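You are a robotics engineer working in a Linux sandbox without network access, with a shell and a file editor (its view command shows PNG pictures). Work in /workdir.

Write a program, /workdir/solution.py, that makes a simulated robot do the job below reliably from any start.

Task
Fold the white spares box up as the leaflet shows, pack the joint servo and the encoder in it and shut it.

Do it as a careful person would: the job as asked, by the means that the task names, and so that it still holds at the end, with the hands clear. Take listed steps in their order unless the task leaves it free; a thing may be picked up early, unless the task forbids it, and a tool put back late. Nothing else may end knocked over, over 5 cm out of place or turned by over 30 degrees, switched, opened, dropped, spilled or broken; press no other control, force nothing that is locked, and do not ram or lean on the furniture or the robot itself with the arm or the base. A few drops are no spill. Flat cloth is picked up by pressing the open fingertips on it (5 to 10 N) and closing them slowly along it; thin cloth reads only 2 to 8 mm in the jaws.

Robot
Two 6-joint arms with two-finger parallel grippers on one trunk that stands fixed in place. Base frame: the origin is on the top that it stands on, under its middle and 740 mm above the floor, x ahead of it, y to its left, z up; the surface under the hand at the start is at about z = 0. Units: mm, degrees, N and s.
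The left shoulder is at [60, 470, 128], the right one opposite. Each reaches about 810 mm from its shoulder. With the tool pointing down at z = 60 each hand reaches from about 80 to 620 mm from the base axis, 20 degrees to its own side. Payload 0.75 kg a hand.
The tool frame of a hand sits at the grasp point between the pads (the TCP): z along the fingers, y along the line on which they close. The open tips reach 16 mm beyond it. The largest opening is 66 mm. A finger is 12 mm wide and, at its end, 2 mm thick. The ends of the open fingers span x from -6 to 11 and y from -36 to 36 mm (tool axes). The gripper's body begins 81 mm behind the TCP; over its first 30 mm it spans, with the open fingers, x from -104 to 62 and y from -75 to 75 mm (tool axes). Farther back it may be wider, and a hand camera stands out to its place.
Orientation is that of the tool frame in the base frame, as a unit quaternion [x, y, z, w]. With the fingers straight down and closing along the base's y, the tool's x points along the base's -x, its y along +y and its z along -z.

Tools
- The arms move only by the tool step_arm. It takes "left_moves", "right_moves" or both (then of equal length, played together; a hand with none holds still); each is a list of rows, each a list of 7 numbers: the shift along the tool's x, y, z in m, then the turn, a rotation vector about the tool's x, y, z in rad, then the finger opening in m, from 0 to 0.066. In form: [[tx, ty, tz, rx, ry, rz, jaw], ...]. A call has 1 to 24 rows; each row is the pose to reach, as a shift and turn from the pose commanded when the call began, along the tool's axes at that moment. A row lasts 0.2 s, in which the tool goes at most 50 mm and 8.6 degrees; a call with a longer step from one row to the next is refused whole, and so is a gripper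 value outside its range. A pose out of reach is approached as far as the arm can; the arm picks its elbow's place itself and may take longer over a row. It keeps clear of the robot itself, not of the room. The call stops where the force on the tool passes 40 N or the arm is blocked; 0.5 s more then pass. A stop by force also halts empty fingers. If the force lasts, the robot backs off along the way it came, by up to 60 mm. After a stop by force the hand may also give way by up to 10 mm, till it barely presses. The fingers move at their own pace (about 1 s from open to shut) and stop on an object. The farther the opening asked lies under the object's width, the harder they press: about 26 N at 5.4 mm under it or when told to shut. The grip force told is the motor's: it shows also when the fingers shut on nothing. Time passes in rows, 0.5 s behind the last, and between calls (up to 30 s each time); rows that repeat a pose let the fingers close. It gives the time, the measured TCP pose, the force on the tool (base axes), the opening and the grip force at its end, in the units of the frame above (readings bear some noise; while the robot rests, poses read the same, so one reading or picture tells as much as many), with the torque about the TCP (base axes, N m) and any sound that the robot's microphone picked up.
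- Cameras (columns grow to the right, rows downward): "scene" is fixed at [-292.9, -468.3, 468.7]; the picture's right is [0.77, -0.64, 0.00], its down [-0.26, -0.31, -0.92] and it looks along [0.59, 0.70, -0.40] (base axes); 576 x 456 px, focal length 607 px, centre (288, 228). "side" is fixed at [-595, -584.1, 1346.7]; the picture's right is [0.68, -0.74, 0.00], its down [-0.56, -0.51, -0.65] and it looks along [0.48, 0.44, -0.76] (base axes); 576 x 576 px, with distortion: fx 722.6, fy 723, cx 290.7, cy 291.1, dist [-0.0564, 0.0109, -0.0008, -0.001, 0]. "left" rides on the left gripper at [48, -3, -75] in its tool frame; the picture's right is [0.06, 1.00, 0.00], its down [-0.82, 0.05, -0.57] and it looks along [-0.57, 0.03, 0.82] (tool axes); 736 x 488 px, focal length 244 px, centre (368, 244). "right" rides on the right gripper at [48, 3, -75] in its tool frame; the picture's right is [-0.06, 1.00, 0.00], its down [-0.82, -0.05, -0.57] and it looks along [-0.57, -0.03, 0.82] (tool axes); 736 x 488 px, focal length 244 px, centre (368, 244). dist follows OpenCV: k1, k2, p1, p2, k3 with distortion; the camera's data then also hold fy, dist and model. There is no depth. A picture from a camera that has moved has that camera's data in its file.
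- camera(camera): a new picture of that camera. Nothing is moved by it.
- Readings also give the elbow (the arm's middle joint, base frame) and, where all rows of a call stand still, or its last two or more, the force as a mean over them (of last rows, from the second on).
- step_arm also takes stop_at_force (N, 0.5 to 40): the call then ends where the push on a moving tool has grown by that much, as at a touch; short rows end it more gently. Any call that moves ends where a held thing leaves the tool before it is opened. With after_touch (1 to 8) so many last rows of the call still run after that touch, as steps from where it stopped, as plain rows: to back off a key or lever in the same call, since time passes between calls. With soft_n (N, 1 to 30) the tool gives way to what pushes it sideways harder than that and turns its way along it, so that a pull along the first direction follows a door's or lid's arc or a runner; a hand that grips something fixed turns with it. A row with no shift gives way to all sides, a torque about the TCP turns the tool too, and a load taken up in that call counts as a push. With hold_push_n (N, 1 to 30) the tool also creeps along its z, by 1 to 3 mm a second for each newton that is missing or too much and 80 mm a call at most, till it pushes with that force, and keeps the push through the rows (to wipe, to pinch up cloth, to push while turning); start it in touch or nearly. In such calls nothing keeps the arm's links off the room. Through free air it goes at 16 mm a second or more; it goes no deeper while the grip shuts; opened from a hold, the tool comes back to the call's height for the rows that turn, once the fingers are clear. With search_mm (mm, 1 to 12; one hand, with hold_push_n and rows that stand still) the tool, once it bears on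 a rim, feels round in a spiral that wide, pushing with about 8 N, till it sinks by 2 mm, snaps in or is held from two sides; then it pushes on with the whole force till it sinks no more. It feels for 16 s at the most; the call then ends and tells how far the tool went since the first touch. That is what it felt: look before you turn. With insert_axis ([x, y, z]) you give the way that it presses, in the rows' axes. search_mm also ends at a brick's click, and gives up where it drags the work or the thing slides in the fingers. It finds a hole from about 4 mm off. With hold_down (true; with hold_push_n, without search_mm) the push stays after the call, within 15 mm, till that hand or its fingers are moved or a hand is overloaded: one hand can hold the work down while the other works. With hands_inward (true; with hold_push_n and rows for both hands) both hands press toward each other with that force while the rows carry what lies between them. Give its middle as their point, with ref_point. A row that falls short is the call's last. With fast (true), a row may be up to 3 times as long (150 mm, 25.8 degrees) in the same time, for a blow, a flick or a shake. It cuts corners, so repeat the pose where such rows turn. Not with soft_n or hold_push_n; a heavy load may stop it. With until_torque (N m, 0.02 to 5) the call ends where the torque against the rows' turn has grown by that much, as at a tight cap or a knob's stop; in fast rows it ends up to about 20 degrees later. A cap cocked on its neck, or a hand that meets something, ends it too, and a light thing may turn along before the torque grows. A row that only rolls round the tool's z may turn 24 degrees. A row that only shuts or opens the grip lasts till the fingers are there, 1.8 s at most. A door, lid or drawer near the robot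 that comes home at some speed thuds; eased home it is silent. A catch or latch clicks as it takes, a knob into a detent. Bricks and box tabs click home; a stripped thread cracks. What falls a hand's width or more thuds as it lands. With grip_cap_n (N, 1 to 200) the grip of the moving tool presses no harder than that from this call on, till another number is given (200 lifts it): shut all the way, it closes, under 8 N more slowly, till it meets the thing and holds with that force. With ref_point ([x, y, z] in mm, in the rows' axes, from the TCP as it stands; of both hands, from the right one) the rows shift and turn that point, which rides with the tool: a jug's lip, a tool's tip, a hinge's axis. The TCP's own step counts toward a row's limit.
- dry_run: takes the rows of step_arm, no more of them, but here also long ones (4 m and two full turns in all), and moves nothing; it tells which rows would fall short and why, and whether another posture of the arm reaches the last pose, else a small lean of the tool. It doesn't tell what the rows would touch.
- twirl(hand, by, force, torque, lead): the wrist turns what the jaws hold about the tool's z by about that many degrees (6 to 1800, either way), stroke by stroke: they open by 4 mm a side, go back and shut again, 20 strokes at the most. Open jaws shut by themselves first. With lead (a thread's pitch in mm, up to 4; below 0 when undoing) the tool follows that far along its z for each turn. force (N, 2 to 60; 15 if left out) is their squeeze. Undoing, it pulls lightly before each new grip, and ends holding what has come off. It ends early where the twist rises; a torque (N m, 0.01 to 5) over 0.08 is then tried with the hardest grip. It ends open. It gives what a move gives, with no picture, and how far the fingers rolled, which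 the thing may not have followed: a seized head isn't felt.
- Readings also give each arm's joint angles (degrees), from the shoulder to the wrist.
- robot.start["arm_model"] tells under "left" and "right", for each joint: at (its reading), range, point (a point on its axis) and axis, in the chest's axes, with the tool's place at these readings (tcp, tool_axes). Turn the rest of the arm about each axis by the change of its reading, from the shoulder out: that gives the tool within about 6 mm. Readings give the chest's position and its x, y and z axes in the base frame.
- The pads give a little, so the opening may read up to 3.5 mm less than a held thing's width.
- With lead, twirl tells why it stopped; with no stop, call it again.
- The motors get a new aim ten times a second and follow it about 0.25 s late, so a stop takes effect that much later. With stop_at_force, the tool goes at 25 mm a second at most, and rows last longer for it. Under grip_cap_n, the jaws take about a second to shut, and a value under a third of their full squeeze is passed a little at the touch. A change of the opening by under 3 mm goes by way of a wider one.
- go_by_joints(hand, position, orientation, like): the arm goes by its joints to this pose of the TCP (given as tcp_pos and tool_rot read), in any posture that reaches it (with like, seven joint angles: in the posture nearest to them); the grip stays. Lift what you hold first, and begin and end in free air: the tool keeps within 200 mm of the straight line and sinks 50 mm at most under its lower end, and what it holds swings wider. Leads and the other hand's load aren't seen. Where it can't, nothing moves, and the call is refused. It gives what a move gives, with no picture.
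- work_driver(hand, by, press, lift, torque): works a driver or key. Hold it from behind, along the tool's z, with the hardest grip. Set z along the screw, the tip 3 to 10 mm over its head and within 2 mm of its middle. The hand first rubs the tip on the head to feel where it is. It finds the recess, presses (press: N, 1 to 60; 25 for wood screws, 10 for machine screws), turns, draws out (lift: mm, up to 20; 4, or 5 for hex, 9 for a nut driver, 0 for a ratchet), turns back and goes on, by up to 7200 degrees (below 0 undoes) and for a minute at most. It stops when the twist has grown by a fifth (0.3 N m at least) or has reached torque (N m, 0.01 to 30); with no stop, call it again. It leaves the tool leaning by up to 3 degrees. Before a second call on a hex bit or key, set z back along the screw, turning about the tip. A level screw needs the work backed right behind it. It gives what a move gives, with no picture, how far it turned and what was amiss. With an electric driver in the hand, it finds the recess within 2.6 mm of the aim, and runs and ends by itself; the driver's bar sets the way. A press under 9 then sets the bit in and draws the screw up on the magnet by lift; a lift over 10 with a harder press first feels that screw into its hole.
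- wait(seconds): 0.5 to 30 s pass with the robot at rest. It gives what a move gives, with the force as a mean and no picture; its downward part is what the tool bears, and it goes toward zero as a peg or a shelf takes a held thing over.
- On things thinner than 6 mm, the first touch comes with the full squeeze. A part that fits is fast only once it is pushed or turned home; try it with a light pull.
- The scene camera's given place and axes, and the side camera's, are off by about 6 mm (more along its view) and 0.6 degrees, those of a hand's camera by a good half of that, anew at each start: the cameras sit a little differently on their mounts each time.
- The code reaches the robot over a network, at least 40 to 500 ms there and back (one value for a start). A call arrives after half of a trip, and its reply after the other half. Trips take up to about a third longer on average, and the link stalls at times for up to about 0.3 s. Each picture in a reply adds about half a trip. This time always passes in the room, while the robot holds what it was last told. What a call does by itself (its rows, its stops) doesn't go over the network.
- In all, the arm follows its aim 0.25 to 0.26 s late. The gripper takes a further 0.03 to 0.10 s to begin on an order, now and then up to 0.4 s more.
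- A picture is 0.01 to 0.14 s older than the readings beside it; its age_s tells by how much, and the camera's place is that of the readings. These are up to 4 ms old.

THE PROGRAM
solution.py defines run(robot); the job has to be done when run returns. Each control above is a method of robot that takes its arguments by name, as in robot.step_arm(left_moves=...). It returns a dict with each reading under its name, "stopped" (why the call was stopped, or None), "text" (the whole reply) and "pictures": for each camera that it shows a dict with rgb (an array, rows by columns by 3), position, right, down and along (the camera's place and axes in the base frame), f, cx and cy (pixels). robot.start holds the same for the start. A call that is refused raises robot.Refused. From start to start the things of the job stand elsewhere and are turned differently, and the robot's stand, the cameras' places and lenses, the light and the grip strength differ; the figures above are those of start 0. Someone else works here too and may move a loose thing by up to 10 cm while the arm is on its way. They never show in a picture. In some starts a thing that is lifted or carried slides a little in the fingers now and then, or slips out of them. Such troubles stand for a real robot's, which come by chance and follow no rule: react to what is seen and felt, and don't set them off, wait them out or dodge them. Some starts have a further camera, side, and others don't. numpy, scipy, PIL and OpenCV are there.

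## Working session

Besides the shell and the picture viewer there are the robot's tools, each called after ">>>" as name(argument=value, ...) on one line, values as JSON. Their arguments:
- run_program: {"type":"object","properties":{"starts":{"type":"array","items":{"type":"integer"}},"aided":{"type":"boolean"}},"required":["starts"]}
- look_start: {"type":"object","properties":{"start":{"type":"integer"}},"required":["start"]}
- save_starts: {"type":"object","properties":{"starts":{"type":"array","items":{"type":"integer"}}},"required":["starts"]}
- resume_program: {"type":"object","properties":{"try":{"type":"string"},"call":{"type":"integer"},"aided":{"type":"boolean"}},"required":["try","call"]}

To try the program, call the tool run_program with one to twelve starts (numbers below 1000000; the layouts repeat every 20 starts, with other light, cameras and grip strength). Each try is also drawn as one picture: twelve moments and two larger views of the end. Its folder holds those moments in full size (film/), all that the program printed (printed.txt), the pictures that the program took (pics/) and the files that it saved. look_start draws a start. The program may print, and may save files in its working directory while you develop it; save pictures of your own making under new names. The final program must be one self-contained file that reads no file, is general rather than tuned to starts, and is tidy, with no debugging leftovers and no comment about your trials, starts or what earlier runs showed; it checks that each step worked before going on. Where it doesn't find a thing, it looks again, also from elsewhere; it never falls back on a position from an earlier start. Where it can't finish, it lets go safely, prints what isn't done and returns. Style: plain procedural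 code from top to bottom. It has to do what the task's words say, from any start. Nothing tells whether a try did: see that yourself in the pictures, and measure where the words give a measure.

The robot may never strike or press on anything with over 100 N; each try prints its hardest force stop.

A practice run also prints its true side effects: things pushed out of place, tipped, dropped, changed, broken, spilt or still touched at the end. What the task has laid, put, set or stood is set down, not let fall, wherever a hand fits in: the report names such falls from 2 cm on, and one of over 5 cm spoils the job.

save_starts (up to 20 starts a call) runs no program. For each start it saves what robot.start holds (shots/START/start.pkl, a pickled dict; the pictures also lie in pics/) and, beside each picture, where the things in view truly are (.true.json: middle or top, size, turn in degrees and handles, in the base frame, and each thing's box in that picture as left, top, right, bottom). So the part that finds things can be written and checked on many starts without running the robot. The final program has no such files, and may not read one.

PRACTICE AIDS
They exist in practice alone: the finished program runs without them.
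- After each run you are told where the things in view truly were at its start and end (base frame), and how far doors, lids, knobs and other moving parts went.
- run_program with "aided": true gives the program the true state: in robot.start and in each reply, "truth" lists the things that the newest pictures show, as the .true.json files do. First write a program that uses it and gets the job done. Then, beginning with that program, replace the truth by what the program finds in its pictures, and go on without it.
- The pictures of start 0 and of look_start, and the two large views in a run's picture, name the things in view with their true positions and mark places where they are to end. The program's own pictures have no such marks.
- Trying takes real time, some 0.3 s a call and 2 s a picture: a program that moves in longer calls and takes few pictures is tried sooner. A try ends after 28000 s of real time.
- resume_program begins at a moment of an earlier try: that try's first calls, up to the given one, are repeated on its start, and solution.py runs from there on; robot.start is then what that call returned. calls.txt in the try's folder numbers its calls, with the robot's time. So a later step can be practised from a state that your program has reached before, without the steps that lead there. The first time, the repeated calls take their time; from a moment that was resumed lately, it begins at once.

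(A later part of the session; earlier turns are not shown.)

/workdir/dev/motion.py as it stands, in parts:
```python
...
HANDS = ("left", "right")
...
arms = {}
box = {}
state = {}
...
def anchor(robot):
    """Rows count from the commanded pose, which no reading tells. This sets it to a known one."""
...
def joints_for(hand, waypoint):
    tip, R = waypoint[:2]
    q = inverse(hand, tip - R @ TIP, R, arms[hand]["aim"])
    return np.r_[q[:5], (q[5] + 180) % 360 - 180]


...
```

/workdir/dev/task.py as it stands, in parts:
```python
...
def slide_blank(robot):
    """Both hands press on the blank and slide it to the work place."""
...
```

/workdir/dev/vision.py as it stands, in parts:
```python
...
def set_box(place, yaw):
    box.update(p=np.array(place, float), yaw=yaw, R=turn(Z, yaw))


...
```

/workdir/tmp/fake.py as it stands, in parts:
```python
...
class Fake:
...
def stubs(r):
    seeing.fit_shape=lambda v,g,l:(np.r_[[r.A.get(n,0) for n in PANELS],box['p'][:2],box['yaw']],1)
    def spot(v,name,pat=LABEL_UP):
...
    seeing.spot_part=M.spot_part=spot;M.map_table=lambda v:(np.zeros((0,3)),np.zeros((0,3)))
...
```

```bash
cd /workdir; cat dev/vision.py; ls runs | tail -20
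```

```text
from itertools import combinations
import cv2
import numpy as np
from scipy.ndimage import gaussian_filter1d, map_coordinates, maximum_filter1d
from scipy.optimize import least_squares
from scipy.spatial import cKDTree
from motion import *

# ---------------------------------------------------------------- a model of the box

CARD = 3.0


def mirrored(half):
    return half + [(-x, y) for x, y in half[::-1]]


def paired(name, parent, point, axis, outline):
    flip = np.array([-1, 1])
    return {"right " + name: (parent.replace("*", "right"), point, axis, outline),
            "left " + name: (parent.replace("*", "left"), point * flip, axis * -flip, (outline * flip)[::-1])}


# Each panel: its parent, a point on its crease, the crease's direction and its outline as it lies flat.
PANELS = {
    "floor": ("table", (0, 80.1), (-1, 0), mirrored([(76.5, -83.1), (76.5, 80.1)])),
    **paired("side", "floor", (76.5, 0), (0, -1), [(76.5, -79.7), (125.4, -79.7), (125.4, 76.7), (76.5, 76.7)]),
    **paired("front ear", "* side", (0, -79.7), (-1, 0), [(79.8, -79.7), (79.8, -139.6), (113.3, -139.6), (123.5, -119.6), (123.5, -79.7)]),
    **paired("back ear", "* side", (0, 76.7), (1, 0), [(79.7, 76.7), (123.3, 76.7), (123.3, 113), (113.7, 133), (79.7, 133)]),
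    "front wall": ("floor", (0, -83.1), (-1, 0), mirrored([(78, -132.1), (78, -83.1)])),
    "wall top": ("front wall", (0, -132.1), (-1, 0), mirrored([(74, -139.1), (74, -132.1)])),
    "inner wall": ("wall top", (0, -139.1), (-1, 0), mirrored([(24, -185.9), (25.5, -188.9), (58, -188.9), (59.5, -185.9), (70.8, -185.9), (73.6, -139.1)])),
    "back wall": ("floor", (0, 80.1), (1, 0), mirrored([(76.4, 80.1), (76.4, 128.8)])),
    "lid": ("back wall", (0, 128.8), (1, 0), mirrored([(72, 128.8), (72, 281.7)])),
    **paired("lid wing", "lid", (72, 0), (0, -1), [(72, 135.1), (81.2, 137.5), (91.6, 145.6), (101.5, 158.9), (112.5, 179.5), (112.5, 258.8), (72, 274.3)]),
    "lid flap": ("lid", (0, 281.7), (1, 0), mirrored([(66.9, 281.7), (55.1, 321.5)])),
}
SLOT = np.array([(23.6, -78.8), (23.6, -74.3), (60.4, -74.3), (60.4, -78.8)])


def panel_frames(angles):
    frames = {}
    for name, (parent, point, axis, _) in PANELS.items():
        R, t = frames.get(parent, (np.eye(3), np.zeros(3)))
        pivot, Q = np.array([*point, CARD / 2]), turn(np.array([*axis, 0.0]), angles.get(name, 0))
        frames[name] = R @ Q, t + R @ (pivot - Q @ pivot)
    return frames


def inside(polygon, points):
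    a, b = polygon[:, None], np.roll(polygon, -1, 0)[:, None]
    x, y = points[:, 0], points[:, 1]
    crossing = (a[..., 1] > y) != (b[..., 1] > y)
    return (crossing & (x < a[..., 0] + (y - a[..., 1]) * (b[..., 0] - a[..., 0]) / (b[..., 1] - a[..., 1] + 1e-12))).sum(0) % 2 == 1


def edge_points(spacing=4.0):
    """Points along the panels' edges in the flat blank: their panels, places, outward normals and whether they are cut."""
    outlines = [(k, np.array(panel[3], float)) for k, panel in enumerate(PANELS.values())]
    found = []
    for k, outline in outlines + [(0, SLOT), (0, (SLOT * [-1, 1])[::-1])]:
        for a, b in zip(outline, np.roll(outline, -1, 0)):
            length = np.linalg.norm(b - a)
            normal = np.array([b[1] - a[1], a[0] - b[0]]) / length
            count = int((length - 2) // spacing)
            for s in (np.arange(count) + 0.5) / max(count, 1):
                p = a + (b - a) * s
                beyond = [n for n, o in outlines if n != k and inside(o, (p + normal * 0.7)[None])[0]]
                if not beyond or beyond[0] < k:
                    found.append((k, [*p, CARD / 2], [*normal, 0], not beyond))
    return [np.array(column) for column in zip(*found)]


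def panel_map():
    """Which panel each square millimetre of the flat blank belongs to, counted from its middle at (350, 350)."""
    owner = np.full((700, 700), -1, np.int16)
    for k, outline in [*enumerate(panel[3] for panel in PANELS.values()), (-1, SLOT), (-1, SLOT * [-1, 1])]:
        cv2.fillPoly(owner, [np.round((np.array(outline) + 350) * 16).astype(np.int32)], k, shift=4)
    return owner.T


EDGE_PANEL, EDGE_POINT, EDGE_NORMAL, EDGE_CUT = edge_points()
PANEL_MAP = panel_map()
SWING = [range(0, 21, 2) if name == "floor" else range(0, 100, 2) if name == "back wall" else range(-9, 110, 3) if name == "lid" else
         range(-70 if "ear" in name else -15 if "lid" in name else 0, 131, 5) for name in PANELS]
CORNERS = [np.array([(x, y, CARD / 2) for x, y in panel[3]]) for panel in PANELS.values()]


# ---------------------------------------------------------------- pictures

def make_view(name, picture):
    axes = Rot.from_matrix(np.array([picture["right"], picture["down"], picture["along"]]).T).as_matrix()
    view = dict(name=name, rgb=np.asarray(picture["rgb"]), p=np.array(picture["position"], float), R=axes,
                f=np.array([picture["f"], picture.get("fy", picture["f"])]),
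                centre=np.array([picture["cx"], picture["cy"]]) - 0.5, k1=picture.get("dist", [0])[0])
    if name in HANDS:
        view["q"] = arms[name]["q"].copy()
    view["pose"] = camera_pose(view)
    return view


def camera_pose(view, offset=None, mount=None):
    if view["name"] not in HANDS:
        return view["p"], view["R"]
    arm = arms[view["name"]]
    offset, mount = (arm["offset"], arm["mount"]) if offset is None else (offset, mount)
    if "on tool" not in view:
        p, R = forward(view["name"], view["q"])[:2]
        view["on tool"] = (view["p"] - p) @ R, R.T @ view["R"]
    p, R = forward(view["name"], view["q"] + offset)[:2]
    return p + R @ (view["on tool"][0] + mount[:3]), R @ from_vector(np.radians(mount[3:])) @ view["on tool"][1]


def project(view, pose, points):
    local = (points - pose[0]) @ pose[1]
    plane = local[..., :2] / np.maximum(local[..., 2:], 1e-3)
    plane = plane * (1 + view["k1"] * np.minimum((plane ** 2).sum(-1, keepdims=True), 1))
    pixels = view["centre"] + view["f"] * plane
    height, width = view["rgb"].shape[:2]
    seen = (local[..., 2] > 15) & (pixels > 2).all(-1) & (pixels < [width - 3, height - 3]).all(-1)
    return pixels, seen


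def table_grid(cell, low=(-200, -500), high=(700, 700)):
    xs, ys = np.meshgrid(np.arange(low[0], high[0], cell), np.arange(low[1], high[1], cell), indexing="ij")
    return np.stack([xs, ys, np.zeros(xs.shape)], -1).astype(float)


def colours(view):
    """Sorts a picture's pixels by how they differ from the green table."""
    if "colours" not in view:
        rgb = cv2.GaussianBlur(view["rgb"].astype(np.float32), (0, 0), 1.0) + 4
        light = rgb[..., 1]
        lit = light > 0.5 * np.percentile(light, 90)
        green, blue = np.log(light / rgb[..., 0]), np.log(rgb[..., 2] / light)
        plain = lit & (abs(blue) < 0.4)
        table = plain & (abs(green - np.percentile(green[plain], 92)) < 0.08)
        green, blue, light = green - np.median(green[table]), blue - np.median(blue[table]), light / np.median(light[table])
        found = dict(table=(abs(green) < 0.09) & (abs(blue) < 0.15) & (light > 0.5), dark=light < 0.5,
                     white=(abs(green + 0.21) < 0.1) & (abs(blue) < 0.25) & (light > 0.6),
                     blue=(blue > 0.35) & (rgb[..., 2] > 50), warm=((green < -0.55) | (blue < -0.5)) & (rgb[..., 0] > 60))
        found.update({"lit": ~found["dark"], "not table": ~found["table"], "not blue": ~found["blue"] & (light > 0.3),
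                      "shade": np.clip((0.95 - light) / 0.5, -0.5, 1.2)})
        view["colours"] = {name: mask.astype(np.float32) for name, mask in found.items()}
        view["colours"]["card"] = view["colours"]["white"] - view["colours"]["table"]
    return view["colours"]


def from_above(view, colour, grid):
    """How the points of a grid look in a picture; not a number where they are outside it."""
    pixels, seen = project(view, camera_pose(view), grid)
    pixels = np.where(seen[..., None], pixels, -9).astype(np.float32)
    return np.where(seen, cv2.remap(colours(view)[colour], pixels[..., 0], pixels[..., 1], cv2.INTER_LINEAR), np.nan)


def find_blank(views, near=None):
    """Slides and turns the blank's outline over the table till it fits the pictures best: score, place, yaw."""
    cell, reach = 5, 68
    grid = table_grid(cell)
    votes = np.nansum([from_above(view, "card", grid) for view in views], 0)
    votes = np.pad(np.clip(votes, -1, 1), reach)
    yaws, too_far = range(-180, 180, 3), 0
    if near:
        yaws = near[1] + np.arange(-9, 9.1, 1.5)
        too_far = np.linalg.norm(grid - near[0], axis=-1) > 45
    best = -np.inf, None, None
    for yaw in yaws:
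        shape = np.zeros((2 * reach + 1,) * 2, np.uint8)
        for panel in PANELS.values():
            corners = np.array(panel[3]) @ turn(Z, yaw)[:2, :2].T / cell + reach
            cv2.fillPoly(shape, [np.round(corners[:, ::-1] * 16).astype(np.int32)], 1, shift=4)
        shape = cv2.morphologyEx(shape, cv2.MORPH_CLOSE, np.ones((3, 3)))
        rim = cv2.dilate(shape, np.ones((9, 9))) - shape
        pattern = np.float32(shape - 0.7 * cv2.erode(shape, np.ones((9, 9))) - 1.0 * rim)
        score = cv2.matchTemplate(votes, pattern, cv2.TM_CCORR) / abs(pattern).sum() - too_far
        i, j = np.unravel_index(score.argmax(), score.shape)
        if score[i, j] > best[0]:
            best = score[i, j], grid[i, j], float(yaw)
    return best


def robot_mask(view):
    """Marks the black parts of the robot, which hide the work."""
    if "mask" not in view:
        light = cv2.GaussianBlur(view["rgb"].astype(np.float32), (0, 0), 1.0)[..., 1]
        dark = (light < 0.42 * np.percentile(light, 92)).astype(np.uint8)
        view["mask"] = cv2.dilate(cv2.morphologyEx(dark, cv2.MORPH_OPEN, np.ones((11, 11))), np.ones((9, 9)))
    return view["mask"]


def stacked_frames(angles):
    return [np.array(part) for part in zip(*panel_frames(angles).values())]


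def edges_in_sight(eye, frames):
    """The edges that show from a place: their panels, points in the flat blank, places, directions and ways off the card."""
    R, t = frames
    Q = R[EDGE_PANEL]
    points = np.einsum("nij,nj->ni", Q, EDGE_POINT) + t[EDGE_PANEL]
    ray = np.einsum("ni,nij->nj", eye - points, Q)
    ray /= np.linalg.norm(ray, axis=1)[:, None]
    facing, open_cut = np.outer(np.sign(ray[:, 2]), Z), (ray * EDGE_NORMAL).sum(1)
    off = EDGE_NORMAL * abs(ray[:, 2:]) - facing * open_cut[:, None]
    off = off / (np.linalg.norm(off, axis=1)[:, None] + 1e-9)
    rim = EDGE_POINT + CARD / 2 * np.where(EDGE_CUT[:, None], facing, off)
    rim_place, along, off = (np.einsum("nij,nj->ni", Q, v) for v in (rim, np.cross(EDGE_NORMAL, Z), off))
    start = np.einsum("ki,kij->kj", eye - t, R)[:, None]
    rays = (points + 2.5 * off - eye) @ R
    share = (CARD / 2 - start[..., 2]) / (rays[..., 2] + 1e-9)
    i, j = np.clip(start[..., :2] + share[..., None] * rays[..., :2] + 350.5, 0, 699).astype(int).transpose(2, 0, 1)
    hit = PANEL_MAP[i, j] == np.arange(len(R))[:, None]
    shows = ~(hit & (share < 1)).any(0) & (~hit.any(0) | EDGE_CUT & (open_cut > 0.3))
    return [part[shows] for part in (EDGE_PANEL, rim, rim_place + t[EDGE_PANEL], along, off)]


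def edge_profiles(view, pose, frames, reach):
    """Looks across each edge in sight for the step from white card to its brown core or to the table."""
    if "white" not in view:
        logs = np.log(cv2.GaussianBlur(view["rgb"].astype(np.float32), (0, 0), 0.7) + 20)
        view["white"] = np.where(robot_mask(view), np.nan, logs @ np.float32([1, -1, 1]))
    panels, rim, points, along, off = edges_in_sight(pose[0], frames)
    pixels, seen = project(view, pose, points)
    along = project(view, pose, points + along)[0] - pixels
    length = np.linalg.norm(along, axis=1)
    across = along[:, ::-1] * [1, -1] / (length[:, None] + 1e-9)
    across *= np.sign((across * (project(view, pose, points + off)[0] - pixels)).sum(1))[:, None]
    steps = np.arange(-reach - 1, reach + 1.01, 0.5)
    profile = map_coordinates(view["white"], (pixels[:, None] + across[:, None] * steps[:, None]).T[::-1], order=1, mode="nearest").T
    drop = (profile[:, :-2] - profile[:, 2:]) / arms[view["name"]]["contrast"]
    seen &= np.isfinite(drop[:, 2 * reach + 1]) & (length > 0.25)
    return [part[seen] for part in (panels, rim, pixels, across, length, np.nan_to_num(drop))] + [steps[1:-1]]


def seek_edges(view, pose, frames, reach):
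    panels, rim, pixels, across, _, drop, steps = edge_profiles(view, pose, frames, reach)
    i, j = np.arange(len(drop)), np.clip(drop.argmax(1), 1, drop.shape[1] - 2)
    before, peak, after = drop[i, j - 1], drop[i, j], drop[i, j + 1]
    shift = steps[j] + np.clip(0.25 * (before - after) / np.minimum(before - 2 * peak + after, -1e-6), -0.5, 0.5)
    return [part[peak > 0.18] for part in (panels, rim, pixels + across * shift[:, None], across)]


def edge_misses(view, pose, frames, matches):
    panels, rim, pixels, across = matches
    points = np.einsum("nij,nj->ni", frames[0][panels], rim) + frames[1][panels]
    return ((project(view, pose, points)[0] - pixels) * across).sum(1)


FLAT = stacked_frames({})


def seen_from_box(pose, place, yaw):
    R = turn(Z, yaw)
    return (pose[0] - place) @ R, R.T @ pose[1]


def match_blank(view, place, yaw):
    """Draws the blank's outline onto its edges in one picture; tells whether they agree."""
    _, place, yaw = find_blank([view], (place, yaw))
    p, R = seen_from_box(camera_pose(view), place, yaw)

    def moved(x):
        swing = from_vector(x[3:] / 200)
        return swing @ (p - pivot) + pivot + x[:3], swing @ R

    pivot, x = p * [1, 1, 0], np.zeros(6)
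    for reach in (14, 9, 6, 4, 3, 2):
        matches = seek_edges(view, moved(x), FLAT, reach)
        if len(matches[0]) < 50:
            return False
        x = least_squares(lambda x: np.r_[edge_misses(view, moved(x), FLAT, matches), 0.05 * x], x,
                          loss="cauchy", f_scale=max(0.5, reach / 5)).x
    misses = abs(edge_misses(view, moved(x), FLAT, matches))
    view["matches"] = [part[misses < 1] for part in matches]
    view["contrast"] = arms[view["name"]]["contrast"] * np.median(edge_profiles(view, moved(x), FLAT, 2)[5].max(1))
    del view["colours"], view["white"], view["mask"]
    p, R = moved(x)
    heading = camera_pose(view)[1] @ R.T
    view["blank yaw"] = np.degrees(np.arctan2(heading[1, 0], heading[0, 0]))
    view["blank place"] = (camera_pose(view)[0] - heading @ p) * [1, 1, 0]
    return (misses < 1).sum() >= 60 and np.median(misses) < 0.35


def calibrate(groups):
    """Finds the joints' offsets, the cameras' mounts and the blank's pose in each group of pictures."""
    spread = np.r_[np.tile([0.4, 0.4, 0.4, 2, 2, 2, 5, 5, 5, 0.4, 0.4, 0.4], 2), 1.0]

    def misses(x):
        found = [0.7 * x[:25] / spread]
        for group, (px, py, yaw) in zip(groups, x[25:].reshape(-1, 3)):
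            for view in group:
                own = x[12 * HANDS.index(view["name"]):][:12]
                pose = seen_from_box(camera_pose(view, own[:6], own[6:]), np.array([px, py, x[24]]), yaw)
                found.append(edge_misses(view, pose, FLAT, view["matches"]) * 0.5)
        return np.concatenate(found)

    first = [arms[hand][key] for hand in HANDS for key in ("offset", "mount")] + [[0]]
    first += [[*group[-1]["blank place"][:2], group[-1]["blank yaw"]] for group in groups]
    fit = least_squares(misses, np.concatenate(first), loss="soft_l1", f_scale=1.0, x_scale="jac")
    for k, hand in enumerate(HANDS):
        arms[hand].update(offset=fit.x[12 * k:12 * k + 6], mount=fit.x[12 * k + 6:12 * k + 12],
                          contrast=np.median([view["contrast"] for view in groups[-1] if view["name"] == hand]))
    set_box(np.array([*fit.x[-3:-1], fit.x[24]]), fit.x[-1])
    return 2 * np.sqrt(np.mean(fit.fun[25:] ** 2))


def unpack(shape, views):
    """A shape lists the angles of the panels, then the box's x, y and yaw."""
    place = np.array([*shape[-3:-1], box["p"][2]])
    return [seen_from_box(view["pose"], place, shape[-1]) for view in views], stacked_frames(dict(zip(PANELS, shape)))


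def agreement(shape, views):
    """For each panel, how much of its outline the pictures bear out and how much is in sight; and how much card it all covers."""
    poses, frames = unpack(shape, views)
    corners = np.concatenate([c @ R.T + t for c, R, t in zip(CORNERS, *frames)])
    (found, in_sight), covered = np.zeros((2, len(PANELS))), 0
    for view, pose in zip(views, poses):
        panels, _, pixels, _, length, drop, steps = edge_profiles(view, pose, frames, 3)
        weight = np.minimum(length, 1.2)
        found += np.bincount(panels, weight * (np.clip(drop / 0.38, 0, 1) * (1 - (steps / 4) ** 2)).max(1), len(PANELS))
        in_sight += np.bincount(panels, weight, len(PANELS))
        card = colours(view)["card"][::2, ::2]
        cover = np.zeros(card.shape, np.uint8)
        outlines = np.clip(project(view, pose, corners)[0] * 8, -1e5, 1e5).astype(np.int32)
        for outline in np.split(outlines, np.cumsum([len(c) for c in CORNERS])[:-1]):
            cv2.fillPoly(cover, [outline], 1, shift=4)
        covered += card[cover > 0].sum()
    return found, in_sight, covered


def merit(shape, views):
    found, in_sight, covered = agreement(shape, views)
    return (found - 0.6 * in_sight).sum() + 0.1 * covered


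def settle(shape, views, reaches, loose=()):
    """Draws a shape onto the nearest edges, moving the box and its loose panels."""
    first, free = shape, np.eye(len(shape))[[name in loose for name in PANELS] + [True] * 3]
    x = np.zeros(len(free))
    for reach in reaches:
        poses, frames = unpack(first + x @ free, views)
        matches = [seek_edges(view, pose, frames, reach) for view, pose in zip(views, poses)]

        def misses(x):
            poses, frames = unpack(first + x @ free, views)
            return np.concatenate([edge_misses(*group[:2], frames, group[2]) for group in zip(views, poses, matches)] + [0.1 * x])

        x = least_squares(misses, x, loss="cauchy", f_scale=max(0.7, reach / 4), max_nfev=8, x_scale=3.0).x
    return np.r_[np.clip((first + x @ free)[:-3], [swing[0] for swing in SWING], [swing[-1] for swing in SWING]), (first + x @ free)[-3:]]


def shifted_onto_edges(shape, views, firm):
    """Tries all small slides and turns of the box at once, for the one that lays most edges of its firm panels on edges seen."""
    moves = np.stack(np.meshgrid(*[np.arange(-15, 15.1, 1.5)] * 2, np.arange(-5, 5.1, 1)), -1).reshape(-1, 3)
    poses, frames = unpack(shape, views)
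    nudged = [unpack(shape + np.r_[np.zeros(len(PANELS)), nudge], views)[0] for nudge in np.eye(3)]
    votes = -0.3 * np.linalg.norm(moves * [1, 1, 2], axis=1)
    for k, view in enumerate(views):
        *edges, steps = edge_profiles(view, poses[k], frames, 24)
        *matches, length, drop = [part[np.isin(edges[0], firm)][::2] for part in edges]
        rates = np.array([edge_misses(view, others[k], frames, matches) for others in nudged])
        evidence = np.clip(maximum_filter1d(drop, 3, axis=1) / 0.38, 0, 1) * np.minimum(length, 1.2)[:, None]
        votes += evidence[np.arange(len(drop)), np.clip(2 * (moves @ rates - steps[0]) + 0.5, 0, len(steps) - 1).astype(int)].sum(1)
    return shape + np.r_[np.zeros(len(PANELS)), moves[votes.argmax()]]


def shifted_onto_card(shape, views):
    """Slides and turns a shape over the table till its panels lie on the colour of card in all pictures."""
    R, t = unpack(shape, [])[1]
    points = (np.einsum("nij,nj->ni", R[EDGE_PANEL], EDGE_POINT - 3 * EDGE_NORMAL) + t[EDGE_PANEL])[::7] + box["p"][2] * Z
    evidence = [cv2.GaussianBlur(np.minimum(colours(view)["card"], 0.3), (0, 0), 2) for view in views]
    for step, count, turns in ((12, 11, np.arange(-40, 41, 5)), (3, 4, np.arange(-4.5, 4.6, 1.5))):
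        shifts = table_grid(step, [-step * count] * 2, [step * count + 1] * 2).reshape(-1, 3) + [*shape[-3:-1], 0]
        scores = np.zeros((len(turns), len(shifts)))
        for view, card in zip(views, evidence):
            for k, yaw in enumerate(shape[-1] + turns):
                pixels, seen = project(view, view["pose"], shifts[:, None] + points @ turn(Z, yaw).T)
                u, v = np.where(seen, pixels.transpose(2, 0, 1) + 0.5, 0).astype(int)
                scores[k] += (seen * card[v, u]).sum(1)
        k, n = np.unravel_index(scores.argmax(), scores.shape)
        shape = np.r_[shape[:-3], shifts[n, :2], shape[-1] + turns[k]]
    return shape


def fit_shape(views, guesses, loose):
    """The shape that fits the pictures best, sought from some guesses, and the share of its outline that they bear out."""
    firm = [k for k, name in enumerate(PANELS) if name not in loose or name == "floor"]

    def best_of(shapes):
        return max(shapes, key=lambda shape: merit(shape, views))

    def improved(shape):
        for _ in range(3):
            before = shape = best_of([settle(shape, views, reaches, loose) for reaches in ((3, 2), (8, 4, 2))])
            for k, name in enumerate(PANELS):
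                if name in loose:
                    found, in_sight, _ = agreement(shape, views)
                    if found[k] < 0.7 * in_sight[k]:
                        option = best_of(np.r_[shape[:k], a, shape[k + 1:]] for a in SWING[k])
                        shape = option if merit(option, views) > merit(shape, views) + 2 else shape
            if shape is before:
                break
        found, in_sight, _ = agreement(shape, views)
        return merit(shape, views), found.sum() / (in_sight.sum() + 10), shape

    starts = [best_of(settle(shape, views, (3, 2)) for shape in (guess, shifted_onto_edges(guess, views, firm))) for guess in guesses]
    fits = []
    for start in sorted(starts, key=lambda shape: -merit(shape, views)):
        if not fits or max(fits, key=lambda fit: fit[0])[1] < 0.85:
            fits.append(improved(start))
    for guess in guesses:
        if max(fits, key=lambda fit: fit[0])[1] < 0.75:
            fits.append(improved(shifted_onto_edges(shifted_onto_card(guess, views), views, firm)))
    return max(fits, key=lambda fit: fit[0])[:0:-1]


# A patch of colour: its least width, its greatest length, the share of its bounding rectangle that it fills, and the colour around it.
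LABEL_UP = {"servo": ("white", 23, 39, (0.83, 1), "shade"), "encoder": ("blue", 26, 35, (0.7, 0.87), "not blue")}
TUMBLED = {"servo": ("dark", 19, 70, (0.6, 1), "lit"), "encoder": ("not table", 19, 62, (0.65, 1), "table")}
# What tells how a part is turned: a colour, its weight, and the ranges in x (on both sides) and y where it shows.
MARKS = {"servo": (("shade", -2, (10, 13), (-14, 14)), ("shade", 2, (15, 18), (-18, 18)), ("shade", 1, (22, 25), (12, 14)),
                   ("shade", -1, (22, 25), (-14, 7)), ("warm", 3, (7, 13), (22, 28))),
         "encoder": (("shade", -3, (4, 10), (1.5, 3.5)), ("shade", 1, (0, 5), (21, 25)), ("shade", -1, (10, 14), (19, 23)))}


def patches(view, grid, colour, width, length, fill, around):
    """The patches in a picture that match a description, as places in a grid of millimetres and directions of their short sides."""
    found, rim = from_above(view, colour, grid) > 0.5, np.nan_to_num(from_above(view, around, grid))
    count, labels, stats, _ = cv2.connectedComponentsWithStats(found.astype(np.uint8))
    for k in np.flatnonzero((stats[:, 4] > 350) & (stats[:, 2:4].max(1) < 1.5 * length)):
        hull = cv2.convexHull(np.argwhere(labels == k).astype(np.float32))
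        centre, sides, angle = cv2.minAreaRect(hull)
        ring = np.concatenate([np.linspace(a, b, int(np.linalg.norm(b - a)) + 1) for a, b in zip(hull[:, 0], np.roll(hull[:, 0], 1, 0))]) - centre
        ring = centre + ring * (1 + 2 / np.linalg.norm(ring, axis=1))[:, None]
        area = cv2.contourArea(hull)
        if (min(sides) + 1 > width and max(sides) + 1 < length and fill[0] < area / np.prod(sides) <= fill[1] + 0.01
                and stats[k, 4] > 0.55 * area and map_coordinates(rim, ring.T, order=1).mean() > 0.65):
            yield grid[0, 0] + [*centre, 0], angle + 90 * (sides[0] > sides[1])


def spot_part(views, name, patterns=LABEL_UP):
    """The places and turns at which a part seems to lie, those seen from nearest first."""
    grid = table_grid(1, (-130, -420), (630, 330)) + (box["p"][2] + 21) * Z
    found = []
    for view in views:
        for place, yaw in patches(view, grid, *patterns[name]):
            if patterns == LABEL_UP:
                yaws, fit = np.arange(-180, 180, 2.0) if name == "encoder" else yaw + np.arange(0, 360, 90), 0
                for colour, weight, xs, ys in MARKS[name]:
                    mark = np.array([(s * x, y, 0) for s in (1, -1) for x in np.linspace(*xs, 4) for y in np.linspace(*ys, 8)])
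                    fit = fit + weight * np.nan_to_num(from_above(view, colour, place + np.array([mark @ turn(Z, a).T for a in yaws]))).mean(1)
                yaw = yaws[gaussian_filter1d(fit, len(yaws) / 90, mode="wrap").argmax()]
            found.append((np.linalg.norm(place - camera_pose(view)[0]), dict(name=name, p=place * [1, 1, 0], yaw=yaw, patterns=patterns, seen=True)))
    return [part for distance, part in sorted(found, key=lambda entry: entry[0]) if distance < 430]


def lid_gape(views):
    """By how many degrees the lid stands open, told by where the pictures of its print agree. Large if they agree nowhere."""
    face, likeness = table_grid(1.5, (-60, 140), (60, 270)), {90: 0.55}
    for gape in range(-8, 30):
        R, t = panel_frames({"back wall": 88, "lid": 92 - gape})["lid"]
        prints = [from_above(view, "card", box["p"] + (face @ R.T + t) @ box["R"].T) for view in views]
        prints = [np.nan_to_num(seen - np.nanmean(seen)).ravel() for seen in prints if np.isfinite(seen).mean() > 0.5]
        if len(prints) > 1:
            likeness[gape] = np.mean([a @ b / (np.linalg.norm(a) * np.linalg.norm(b) + 1) for a, b in combinations(prints, 2)])
    return max(likeness, key=likeness.get)


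def set_box(place, yaw):
    box.update(p=np.array(place, float), yaw=yaw, R=turn(Z, yaw))


def photograph(robot, name):
    return make_view(name, robot.camera(camera=name)["pictures"][name])
061_start9
062_start100
062_start101
062_start102
062_start103
062_start105
062_start108
062_start110
062_start111
062_start112
062_start113
062_start114
062_start115
063_start208
063_start210
063_start212
063_start213
063_start215
063_start216
063_start218
```

```bash
cd /workdir; ls runs/063_start210; cat runs/063_start210/printed.txt; grep -n -i "reach\|stopped" runs/063_start210/calls.txt | head -20; head -c 1500 runs/063_start210/calls.txt; ls shots | head -50
```

```text
calls.txt
film
film.png
pics
printed.txt
solution.py
sliding the blank: row 14 (row 14: the arm would meet the robot's body; short by 4.0 mm and 1.0 degrees)
drawing back: row 1 (row 1: the arm would meet the robot's body; short by 6.0 mm and 0.0 degrees)
sliding the blank: row 12 (row 12: the arm would meet the robot's body; short by 3.0 mm and 1.0 degrees)
drawing back: row 1 (row 1: the arm would meet the robot's body; short by 9.0 mm and 0.0 degrees)
The box is folded, packed and shut.
1 0.8 s go_by_joints
2 1.7 s go_by_joints
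3 4.5 s step_arm
4 8.0 s step_arm
5 8.2 s camera
6 11.3 s step_arm
7 11.4 s camera
8 14.5 s step_arm
9 14.6 s camera
10 18.0 s step_arm
11 18.1 s camera
12 21.0 s step_arm
13 21.2 s camera
14 25.1 s step_arm
15 28.6 s step_arm
16 28.8 s camera
17 32.0 s step_arm
18 32.2 s camera
19 35.4 s step_arm
20 35.5 s camera
21 38.9 s step_arm
22 39.0 s camera
23 42.0 s step_arm
24 42.1 s camera
25 46.0 s step_arm
26 50.4 s step_arm
27 52.5 s step_arm
28 52.6 s camera
29 54.3 s step_arm
30 54.5 s camera
31 56.2 s step_arm
32 56.5 s camera
33 63.9 s step_arm
34 67.4 s step_arm
35 69.0 s step_arm
36 69.2 s camera
37 71.0 s step_arm
38 73.5 s step_arm
39 76.0 s step_arm
40 77.6 s step_arm
41 81.8 s step_arm
42 85.7 s step_arm
43 88.0 s step_arm
44 91.1 s step_arm
45 92.3 s step_arm
46 94.2 s step_arm
47 94.4 s camera
48 96.1 s step_arm
49 96.2 s camera
50 98.0 s step_arm
51 98.1 s camera
52 104.3 s step_arm
53 106.0 s step_arm
54 106.1 s camera
55 108.0 s step_arm
56 110.5 s step_arm
57 113.0 s step_arm
58 114.6 s step_arm
59 117.3 s step_arm
60 119.7 s step_arm
61 122.9 s step_arm
62 124.1 s step_arm
63 126.0 s step_arm
64 126.1 s camera
65 127.8 s step_arm
66 128.0 s camera
67 129.8 s step_arm
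68 129.9 s camera
69 136.3 s step_arm
70 136.4 s camera
71 136.6 s camera
72 140.5 s step_arm
73 140.6 s camera
74 140.8 s camera
75 150.7 s step_arm
76 152.4 s step_arm
77 153.3 s step_arm
78 154.9 s step_arm
79 159.4 s step_arm
80 164.0 s step_arm
81 164.0
1
10
11
12
13
14
15
16
17
18
19
2
3
4
5
6
7
8
9
```

```bash
cd /workdir; sed -n 69,140p runs/063_start210/calls.txt | tr '\n' ';'; ls runs/063_start210/film runs/063_start210/pics | head -60; cat tmp/truths.py; cat tmp/fake.py
```

```text
69 136.3 s step_arm;70 136.4 s camera;71 136.6 s camera;72 140.5 s step_arm;73 140.6 s camera;74 140.8 s camera;75 150.7 s step_arm;76 152.4 s step_arm;77 153.3 s step_arm;78 154.9 s step_arm;79 159.4 s step_arm;80 164.0 s step_arm;81 164.9 s go_by_joints;82 165.8 s go_by_joints;83 167.0 s step_arm;84 167.2 s camera;85 167.4 s camera;86 171.2 s step_arm;87 171.4 s camera;88 171.6 s camera;89 181.1 s step_arm;90 182.8 s step_arm;91 183.7 s step_arm;92 185.4 s step_arm;93 189.9 s step_arm;94 194.5 s step_arm;95 195.3 s go_by_joints;96 196.2 s go_by_joints;97 197.5 s step_arm;98 197.6 s camera;99 197.8 s camera;100 201.7 s step_arm;101 201.8 s camera;102 202.0 s camera;103 210.7 s step_arm;104 215.2 s step_arm;105 217.5 s step_arm;106 221.4 s step_arm;107 221.6 s camera;108 221.8 s camera;109 225.7 s step_arm;110 225.8 s camera;111 226.0 s camera;112 234.6 s step_arm;113 237.1 s step_arm;114 239.6 s step_arm;115 243.6 s step_arm;116 243.8 s camera;117 244.0 s camera;118 247.9 s step_arm;119 248.0 s camera;120 248.2 s camera;121 251.4 s step_arm;122 255.0 s step_arm;123 255.1 s camera;124 258.2 s step_arm;125 258.3 s camera;126 261.4 s step_arm;127 261.6 s camera;128 264.8 s step_arm;129 264.9 s camera;130 267.8 s step_arm;131 267.9 s camera;132 271.8 s step_arm;133 275.3 s step_arm;134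 275.4 s camera;135 278.5 s step_arm;136 278.6 s camera;137 281.7 s step_arm;138 281.9 s camera;139 285.2 s step_arm;140 285.4 s camera;runs/063_start210/film:
00_0s.png
01_42s.png
02_69s.png
03_111s.png
04_171s.png
05_226s.png
06_322s.png
07_399s.png
08_558s.png
09_776s.png
10_866s.png
11_989s.png

runs/063_start210/pics:
000_left.json
000_left.png
000_right.json
000_right.png
000_scene.json
000_scene.png
000_side.json
000_side.png
006_left.json
006_left.png
008_left.json
008_left.png
011_left.json
011_left.png
013_left.json
013_left.png
016_left.json
016_left.png
020_right.json
020_right.png
022_right.json
022_right.png
025_right.json
025_right.png
027_right.json
027_right.png
030_right.json
030_right.png
035_right.json
035_right.png
037_right.json
037_right.png
040_right.json
040_right.png
046_right.json
046_right.png
061_right.json
061_right.png
063_right.json
063_right.png
065_right.json
065_right.png
069_right.json
069_right.png
082_right.json
import json,pickle,numpy as np
def load(i):
    T={}
    for c in ['scene','side','left','right']:
        try:
            for t in json.load(open(f'shots/{i}/pics/000_{c}.true.json'))['things']: T[t['name']]=t
        except FileNotFoundError: pass
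    return T
if __name__=='__main__':
  names=set()
  for i in range(20):
    T=load(i);names|=set(T)
    d=pickle.load(open(f'shots/{i}/start.pkl','rb'))
    s=''
    for n in ['white spares box','joint servo','encoder','leaflet']:
        if n in T: s+=f"{n[-7:]} {T[n]['centre']} {T[n].get('yaw')} | "
    print(i,s,T['white spares box']['size'],d['left_tcp_pos'],d['right_tcp_pos'],list(d['pictures']))
  print(sorted(names))
  # hinge geometry in the box frame
  G={}
  for i in range(20):
    T=load(i);b=T['white spares box inside'];a=np.radians(b['yaw']);R=np.array([[np.cos(a),np.sin(a),0],[-np.sin(a),np.cos(a),0],[0,0,1]])
    o=np.array(b['top'])*[1,1,0]
    for n,t in T.items():
        if 'pivot' in t:
            G.setdefault(n,[]).append(np.r_[R@(np.array(t['centre'])-o),R@(np.array(t['pivot'])-o),R@np.array(t['axis']),R@(np.array(t['handles'][0])-o) if 'handles' in t else [0,0,0],t['shut_open']])
  np.set_printoptions(precision=1,suppress=True,linewidth=200)
  for n,v in sorted(G.items()): print(n[17:].ljust(18),len(v),np.mean(v,0),np.std(v,0).max())
import sys,pickle;sys.path[:0]=['/workdir/tmp','/workdir/dev']
import task as M,motion,seeing
from task import *
import clear
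from truths import load
np.set_printoptions(precision=0,suppress=True,linewidth=200)
motion.command=lambda hand,q,trend,push:forward(hand,q)[:2]
AFTER=[{'right side':92,'right back ear':-36,'right front ear':-36},{'left side':92,'left back ear':-36,'left front ear':-36},{'right back ear':81,'left back ear':81},{'right front ear':90,'left front ear':90},
{'front wall':90,'wall top':90,'inner wall':90},{'back wall':11},{'back wall':40,'lid':4},{'right lid wing':88,'left lid wing':88},{'lid flap':42,'back wall':37},{},{},{'back wall':90,'lid':90,'lid flap':90}]
GP=clear.grip_parts;cache={}
def parts(jaw):
    j=int(jaw//8*8)
    if j not in cache: cache[j]={k:v[::2] for k,v in GP(j).items()}
    return cache[j]
clear.grip_parts=parts
class Fake:
    class Refused(Exception): pass
    def __init__(s,i):
        s.start=pickle.load(open(f'shots/{i}/start.pkl','rb'));s.known=load(i);s.A={};s.B={};s.t=0;s.check_gaps=True
        set_up_arms(s.start);s.q={h:arms[h]['q'].copy() for h in HANDS};s.w={h:66 for h in HANDS};s.held=2;s.worst={}
    def reply(s):
        r={'stopped':None}
        for h in HANDS:
            p,R=forward(h,s.q[h])[:2];q=np.zeros(7);q[USED]=s.q[h]
            r.update({h+'_tcp_pos':p,h+'_tool_rot':Rot.from_matrix(R).as_quat(),h+'_joint angles':q,h+'_grip_width':max(s.w[h],s.held),h+'_wrist_force':[0,0,0]})
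        return r
    def go_by_joints(s,**k): return s.reply()
    def wait(s,seconds): s.t+=seconds;return s.reply()
    def step_arm(s,**k):
        base={h:arms[h].get('fake',forward(h,s.q[h])[:2]) for h in HANDS}
        n=len(k.get('left_moves',k.get('right_moves')));s.t+=.2*n+.7
        import inspect
        fr=[f for f in inspect.stack(0) if f.function not in("glide","move","step_arm","hold_down")][0];where=f"{fr.function}:{fr.lineno}"
        for i in range(n):
            fast=False
            for h in HANDS:
                if h+'_moves' in k:
                    r=np.array(k[h+'_moves'][i]);p0,R0=base[h];old=forward(h,s.q[h])[:2]
                    p,R=p0+R0@r[:3]*1000,R0@from_vector(r[3:6]);s.q[h]=inverse(h,p,R,s.q[h]);s.w[h]=r[6]*1000
                    d=np.linalg.norm(p-old[0]);a=np.degrees(np.linalg.norm(to_vector(R@old[1].T)))
                    if d>48 or a>8.3: print('STEP',where,d,a)
            if s.check_gaps and (i%2==0 or i==n-1):
                P={h:clear.hand_pts(h,(*tip_pose(h,s.q[h]),s.w[h]),s.q[h]) for h in HANDS}
                allp={h:np.vstack(list(P[h].values())) for h in HANDS}
                def rec(kind,g,lim):
                    v=float(g.split()[-1])
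                    if v<lim and v<s.worst.get((where,kind),(1e9,))[0]: s.worst[where,kind]=(v,g)
                if clear.cKDTree(allp['left'][::5]).query(allp['right'][::5])[0].min()<40: rec('hands',clear.gap(P['left'],P['right']),22)
                for h in HANDS:
                    if h+'_moves' not in k: continue
                    rec(h+' pole',f"pole {POLE.query(allp[h][::3])[0].min():.0f}",20)
                    rec(h+' leaf',min((365-(v[v[:,2]<270]@[1,0,-.51]).max(initial=0),n_) for n_,v in P[h].items())[1]+f" {365-(allp[h][allp[h][:,2]<270]@[1,0,-.51]).max(initial=0):.0f}",10)
                    body=np.vstack([v for n_,v in P[h].items() if n_!='finger'])[::2]
                    rec(h+' table',f"z {body[:,2].min():.0f}",28)
                    rec(h+' body/box',f"max {max(T.query(body)[0].min() for T in s.trees):.0f}",12)
                    if np.linalg.norm(np.array(k[h+'_moves'][i][:3])-np.array(k[h+'_moves'][i-1][:3] if i else 0))>.024:
                        d=[T.query(P[h]['finger'][::2])[0].min() for T in s.trees]
                        rec(h+' fast finger',f"{d[0]:.0f} {d[1]:.0f} min {min(d):.0f}",7)
        return s.reply()
    def model(s): s.trees=[clear.cKDTree(np.vstack(list(clear.panel_pts(a).values()))) for a in (s.A,s.B)]
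    def flush(s):
        for k,v in s.worst.items(): print('    ',k,v[1])
        s.worst={}
    def true_angles(s): return dict(s.A)
    def say(s,*a):pass
    before_fit=after_fit=spotted=set_gauge=say
    def mark(s):pass
    def sync(s): state['gauge']=(np.eye(3),np.zeros(3))
    def log_line(s,l):pass
    def check(s,w):pass
POLE=clear.cKDTree(clear.pole()['pole'])
seeing.photograph=M.photograph=lambda *a:None
TRUE={"servo":"joint servo","encoder":"encoder"}
def stubs(r):
    seeing.fit_shape=lambda v,g,l:(np.r_[[r.A.get(n,0) for n in PANELS],box['p'][:2],box['yaw']],1)
    def spot(v,name,pat=LABEL_UP):
        t=r.known[TRUE[name]];return [dict(name=name,p=np.array([*t['centre'][:2],0.]),yaw=t['yaw'],patterns=pat,seen=True)]
    seeing.spot_part=M.spot_part=spot;M.map_table=lambda v:(np.zeros((0,3)),np.zeros((0,3)))
    M.lid_gape=lambda v:0;items.clear();state.clear();state['groups']=[]
def folding(y=40,only=range(99)):
    r=Fake(11);stubs(r);state['clear y']=y
    anchor(r)
    set_box([207,y,0],0);box.update(angles={},loose=set());r.model();look_at_all(r);r.flush()
    for k,(words,action,args,_,done) in enumerate(STEPS):
        r.B={**r.A,**AFTER[k]};r.model();r.held=40 if action is pack else 2
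        r.check_gaps=k in only
        if k in only:
            print(words,int(r.t))
            try: bring_to_work_place(r,14);r.model();action(r,*args)
            except Trouble as t: print('TROUBLE',t)
        elif k==5: set_box([207,40,0],0)
        state['latched']=k>=4
        r.A=r.B;r.model();look_at_all(r);r.flush()
    print(r.t)
if __name__=='__main__': folding(float(sys.argv[1]),only=[int(a) for a in sys.argv[2:]] or range(99))
```

View /workdir/runs/063_start210/film.png

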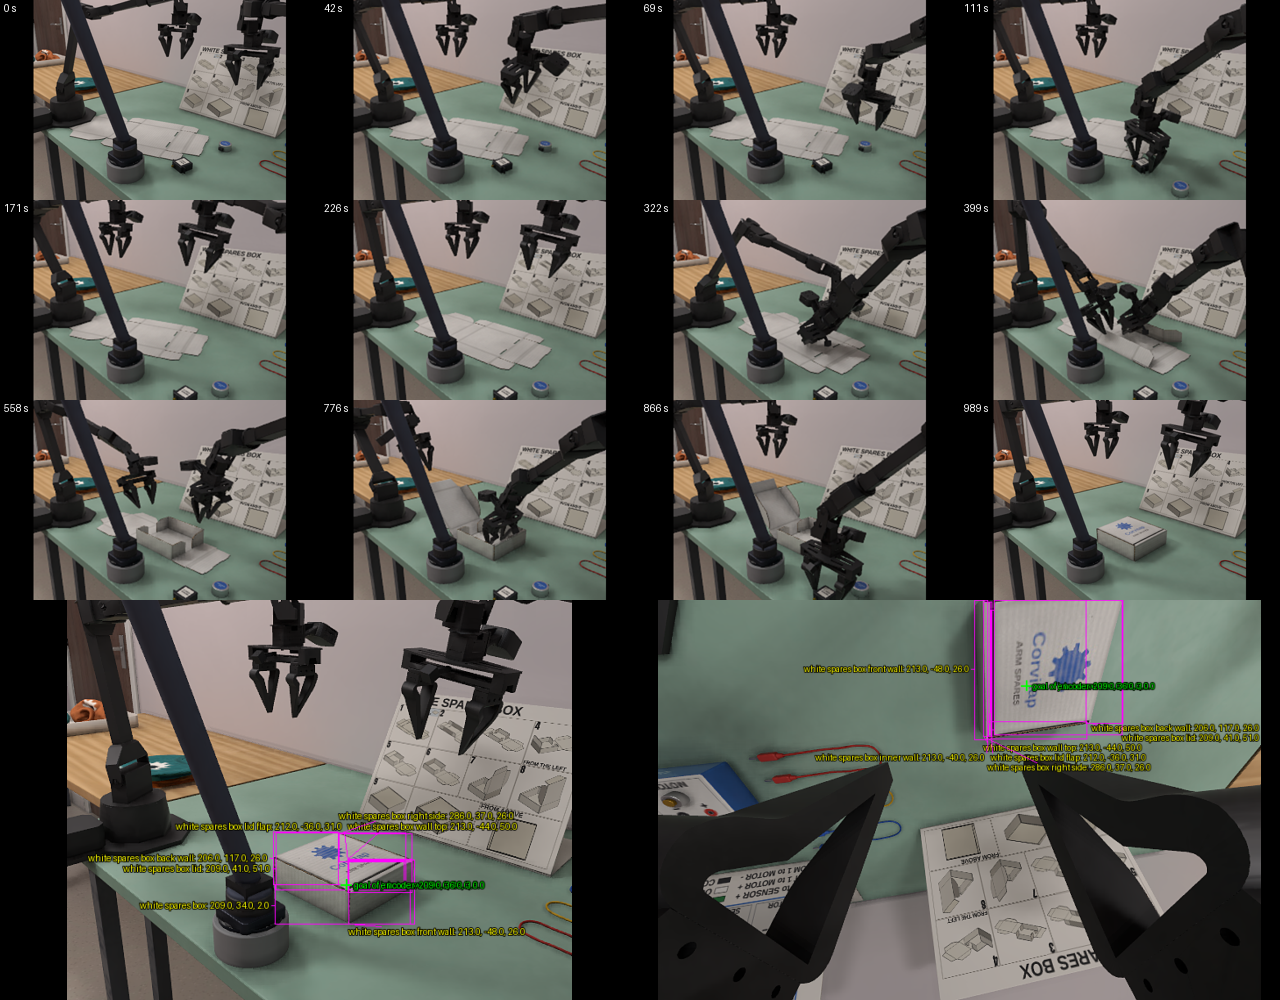

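```bash
cd /workdir; cat > tmp/slide.py <<'EOF'
import sys;sys.path[:0]=['/workdir/tmp','/workdir/dev']
from fake import *
import motion
for i in range(20):
    r=Fake(i);stubs(r);state['clear y']=40;r.check_gaps=False
    anchor(r)
    b=r.known['white spares box inside'];set_box([*b['top'][:2],0],b['yaw']);box.update(angles={},loose=set())
    p0,y0=box['p'].copy(),box['yaw']
    got=[]
    r.log_line=lambda l:got.append(l)
    og=M.glide
    calls=[]
    M.glide=lambda robot,**k:calls.append(k)
    try: slide_blank(r)
    except Trouble as t: print(i,t);M.glide=og;continue
    M.glide=og
    s=f"{i} box {p0[:2]} {y0:.0f} "
    for h in HANDS:
        w=calls[0][h][2];q=joints_for(h,w)
        s+=f" | {h} tip {w[0][:2]} pole {np.linalg.norm(w[0][:2]):.0f} base {np.linalg.norm((w[0]-arms[h]['points'][0])[:2]):.0f} q {q}"
    print(s)
print(arms['left']['points'],arms['left']['limits'])
EOF
OMP_NUM_THREADS=1 python tmp/slide.py; grep -h "spots" runs/06[12]*/log.txt | head -40; grep -H "hitch" runs/0{58,59,60,61,62}*/log.txt | grep -v "held thing" | head -30
```

```text
0 box [193. 118.] 29  | left tip [120. 249.] pole 277 base 229 q [ 82. -21. 161. -29.  19. 137.] | right tip [246.  22.] pole 247 base 526 q [61. 33. 86. 28. 50. 15.]
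1 box [168. 153.] 33  | left tip [108. 245.] pole 268 base 230 q [ 90. -20. 160. -37.  22. 155.] | right tip [250.  27.] pole 251 base 532 q [60. 35. 83. 28. 54. 12.]
2 box [135. 226.] 9  | left tip [130. 256.] pole 287 base 226 q [ 64. -22. 162.  24.  18.  52.] | right tip [162.  58.] pole 172 base 538 q [75. 30. 92. 17. 36. 54.]
3 box [190.  96.] -21  | left tip [258. 273.] pole 376 base 279 q [ 26.   1. 139.  37.  45. -23.] | right tip [151.  -7.] pole 151 base 472 q [ 81.  19. 111. -11.  26. 111.]
4 box [156. 106.] -10  | left tip [186. 273.] pole 330 base 233 q [ 37. -13. 154.  42.  34.  -8.] | right tip [140.  17.] pole 141 base 494 q [ 80.  22. 106.  -0.  27.  90.]
5 box [265. 119.] -17  | left tip [297. 308.] pole 428 base 287 q [ 16.   4. 135.  35.  48. -26.] | right tip [233.  14.] pole 233 base 514 q [ 69.  25. 101.   3.  29.  84.]
6 box [268. 127.] 18  | left tip [215. 289.] pole 360 base 239 q [ 36. -17. 158.  39.  23.  19.] | right tip [296.  41.] pole 299 base 563 q [58. 38. 77. 25. 51. 26.]
7 box [ 90. 156.] -4  | left tip [ 96. 246.] pole 264 base 227 q [ 71. -21. 161.  30.  19.  40.] | right tip [128. -17.] pole 129 base 458 q [ 80.  17. 115.   7.  24.  78.]
8 box [222. 112.] -7  | left tip [250. 340.] pole 422 base 230 q [ 11.  -8. 149.  38.  44. -25.] | right tip [204. -37.] pole 207 base 456 q [ 68.  17. 115.  15.  25.  63.]
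9 box [249. -53.] 5  | left tip [227. 196.] pole 300 base 321 q [ 48.  -1. 142.  38.  24.  20.] | right tip [ 264. -222.] pole 345 base 321 q [ 36.   2. 137.  40.  34.  -1.]
10 box [198. 119.] 25  | left tip [135. 255.] pole 288 base 228 q [ 73. -22. 162. -13.  16. 110.] | right tip [244.  19.] pole 245 base 523 q [61. 32. 89. 28. 48. 19.]
11 box [225.  25.] 18  | left tip [160. 225.] pole 276 base 265 q [ 65. -14. 155.  13.  14.  70.] | right tip [265. -99.] pole 283 base 424 q [ 50.  17. 114.  34.  40.   8.]
12 box [189. 154.] 14  | left tip [162. 261.] pole 307 base 233 q [ 55. -20. 160.  29.  18.  43.] | right tip [225.   8.] pole 225 base 506 q [64. 27. 98. 26. 39. 32.]
13 box [283. 138.] -9  | left tip [319. 365.] pole 485 base 279 q [  3.   3. 135.  34.  50. -30.] | right tip [260. -10.] pole 260 base 501 q [ 63.  24. 103.  15.  30.  60.]
14 box [200. -19.] 35  | left tip [114. 104.] pole 154 base 370 q [ 89.   5. 132. -34.  25. 153.] | right tip [ 263. -109.] pole 285 base 414 q [ 48.  19. 110.  33.  49.  -8.]
15 box [191.  23.] 14  | left tip [135. 246.] pole 281 base 236 q [ 67. -20. 160.  14.  15.  68.] | right tip [ 227. -123.] pole 258 base 386 q [ 53.  10. 125.  36.  34.  11.]
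16 box [207. 111.] -23  | left tip [258. 231.] pole 346 base 311 q [ 34.   5. 134.  37.  44. -17.] | right tip [156.  -9.] pole 156 base 471 q [ 80.  19. 112. -13.  26. 114.]
17 box [316. 140.] 22  | left tip [245. 316.] pole 400 base 241 q [ 24. -15. 156.  42.  26.  10.] | right tip [342.  75.] pole 350 base 614 q [55. 51. 53. 23. 64. 25.]
18 box [200. 116.] 30  | left tip [125. 246.] pole 276 base 233 q [ 81. -20. 160. -29.  18. 137.] | right tip [255.  21.] pole 256 base 528 q [60. 34. 85. 28. 52. 14.]
19 box [177.  88.] -39  | left tip [258. 267.] pole 371 base 284 q [ 27.   6. 132.  32.  52. -33.] | right tip [133.  34.] pole 137 base 509 q [ 88.  26.  99. -25.  37. 144.]
[[ 60. 470.  80.]
 [ 60. 470. 128.]
 [145. 362. 401.]
 [269. 207. 426.]
 [331. 129. 438.]
 [330. 130. 333.]] [[-175.  175.]
 [-104.   70.]
 [   2.  178.]
 [-175.  175.]
 [-105.  126.]
 [-175.  175.]]
spots {'left': array([  0, 190]), 'right': array([  0, -70])}
spots {'left': array([  0, 250]), 'right': array([   0, -170])}
spots {'left': array([25, 90]), 'right': array([  50, -170])}
spots {'left': array([25, 90]), 'right': array([  50, -170])}
spots {'left': array([25, 90]), 'right': array([  50, -170])}
spots {'left': array([25, 90]), 'right': array([  50, -170])}
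spots {'left': array([25, 90]), 'right': array([  50, -170])}
spots {'left': array([25, 90]), 'right': array([  50, -170])}
spots {'left': array([25, 90]), 'right': array([  50, -170])}
spots {'left': array([25, 90]), 'right': array([  50, -170])}
spots {'left': array([25, 90]), 'right': array([  50, -170])}
spots {'left': array([25, 90]), 'right': array([  50, -170])}
spots {'left': array([ 0, 90]), 'right': array([  0, -50])}
spots {'left': array([  0, 210]), 'right': array([   0, -130])}
spots {'left': array([  0, 250]), 'right': array([   0, -170])}
spots {'left': array([  0, 250]), 'right': array([   0, -170])}
spots {'left': array([  0, 150]), 'right': array([   0, -110])}
spots {'left': array([  0, 230]), 'right': array([   0, -150])}
spots {'left': array([  0, 110]), 'right': array([   0, -150])}
spots {'left': array([  0, 230]), 'right': array([   0, -150])}
spots {'left': array([ 0, 30]), 'right': array([   0, -170])}
spots {'left': array([  0, 190]), 'right': array([   0, -110])}
spots {'left': array([  0, 200]), 'right': array([  0, -20])}
spots {'left': array([  0, 190]), 'right': array([   0, -110])}
spots {'left': array([  0, 250]), 'right': array([   0, -170])}
spots {'left': array([  0, 110]), 'right': array([   0, -150])}
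spots {'left': array([  0, 250]), 'right': array([   0, -170])}
spots {'left': array([  0, 230]), 'right': array([   0, -150])}
spots {'left': array([  0, 250]), 'right': array([   0, -170])}
spots {'left': array([  0, 150]), 'right': array([   0, -110])}
spots {'left': array([  0, 130]), 'right': array([   0, -130])}
spots {'left': array([  0, 190]), 'right': array([   0, -110])}
spots {'left': array([  0, 110]), 'right': array([   0, -150])}
spots {'left': array([  0, 230]), 'right': array([   0, -150])}
spots {'left': array([  0, 210]), 'right': array([   0, -130])}
spots {'left': array([  0, 150]), 'right': array([   0, -110])}
spots {'left': array([  0, 230]), 'right': array([   0, -150])}
spots {'left': array([  0, 230]), 'right': array([   0, -150])}
runs/062_start110/log.txt:   hitch row 14 (row 14: the arm would meet the robot's body; short by 6.0 mm and 1.0 degrees)
runs/062_start110/log.txt:   hitch row 1 (row 1: the arm would meet the robot's body; short by 9.0 mm and 0.0 degrees)grep: runs/058*/log.txt: No such file or directory
```

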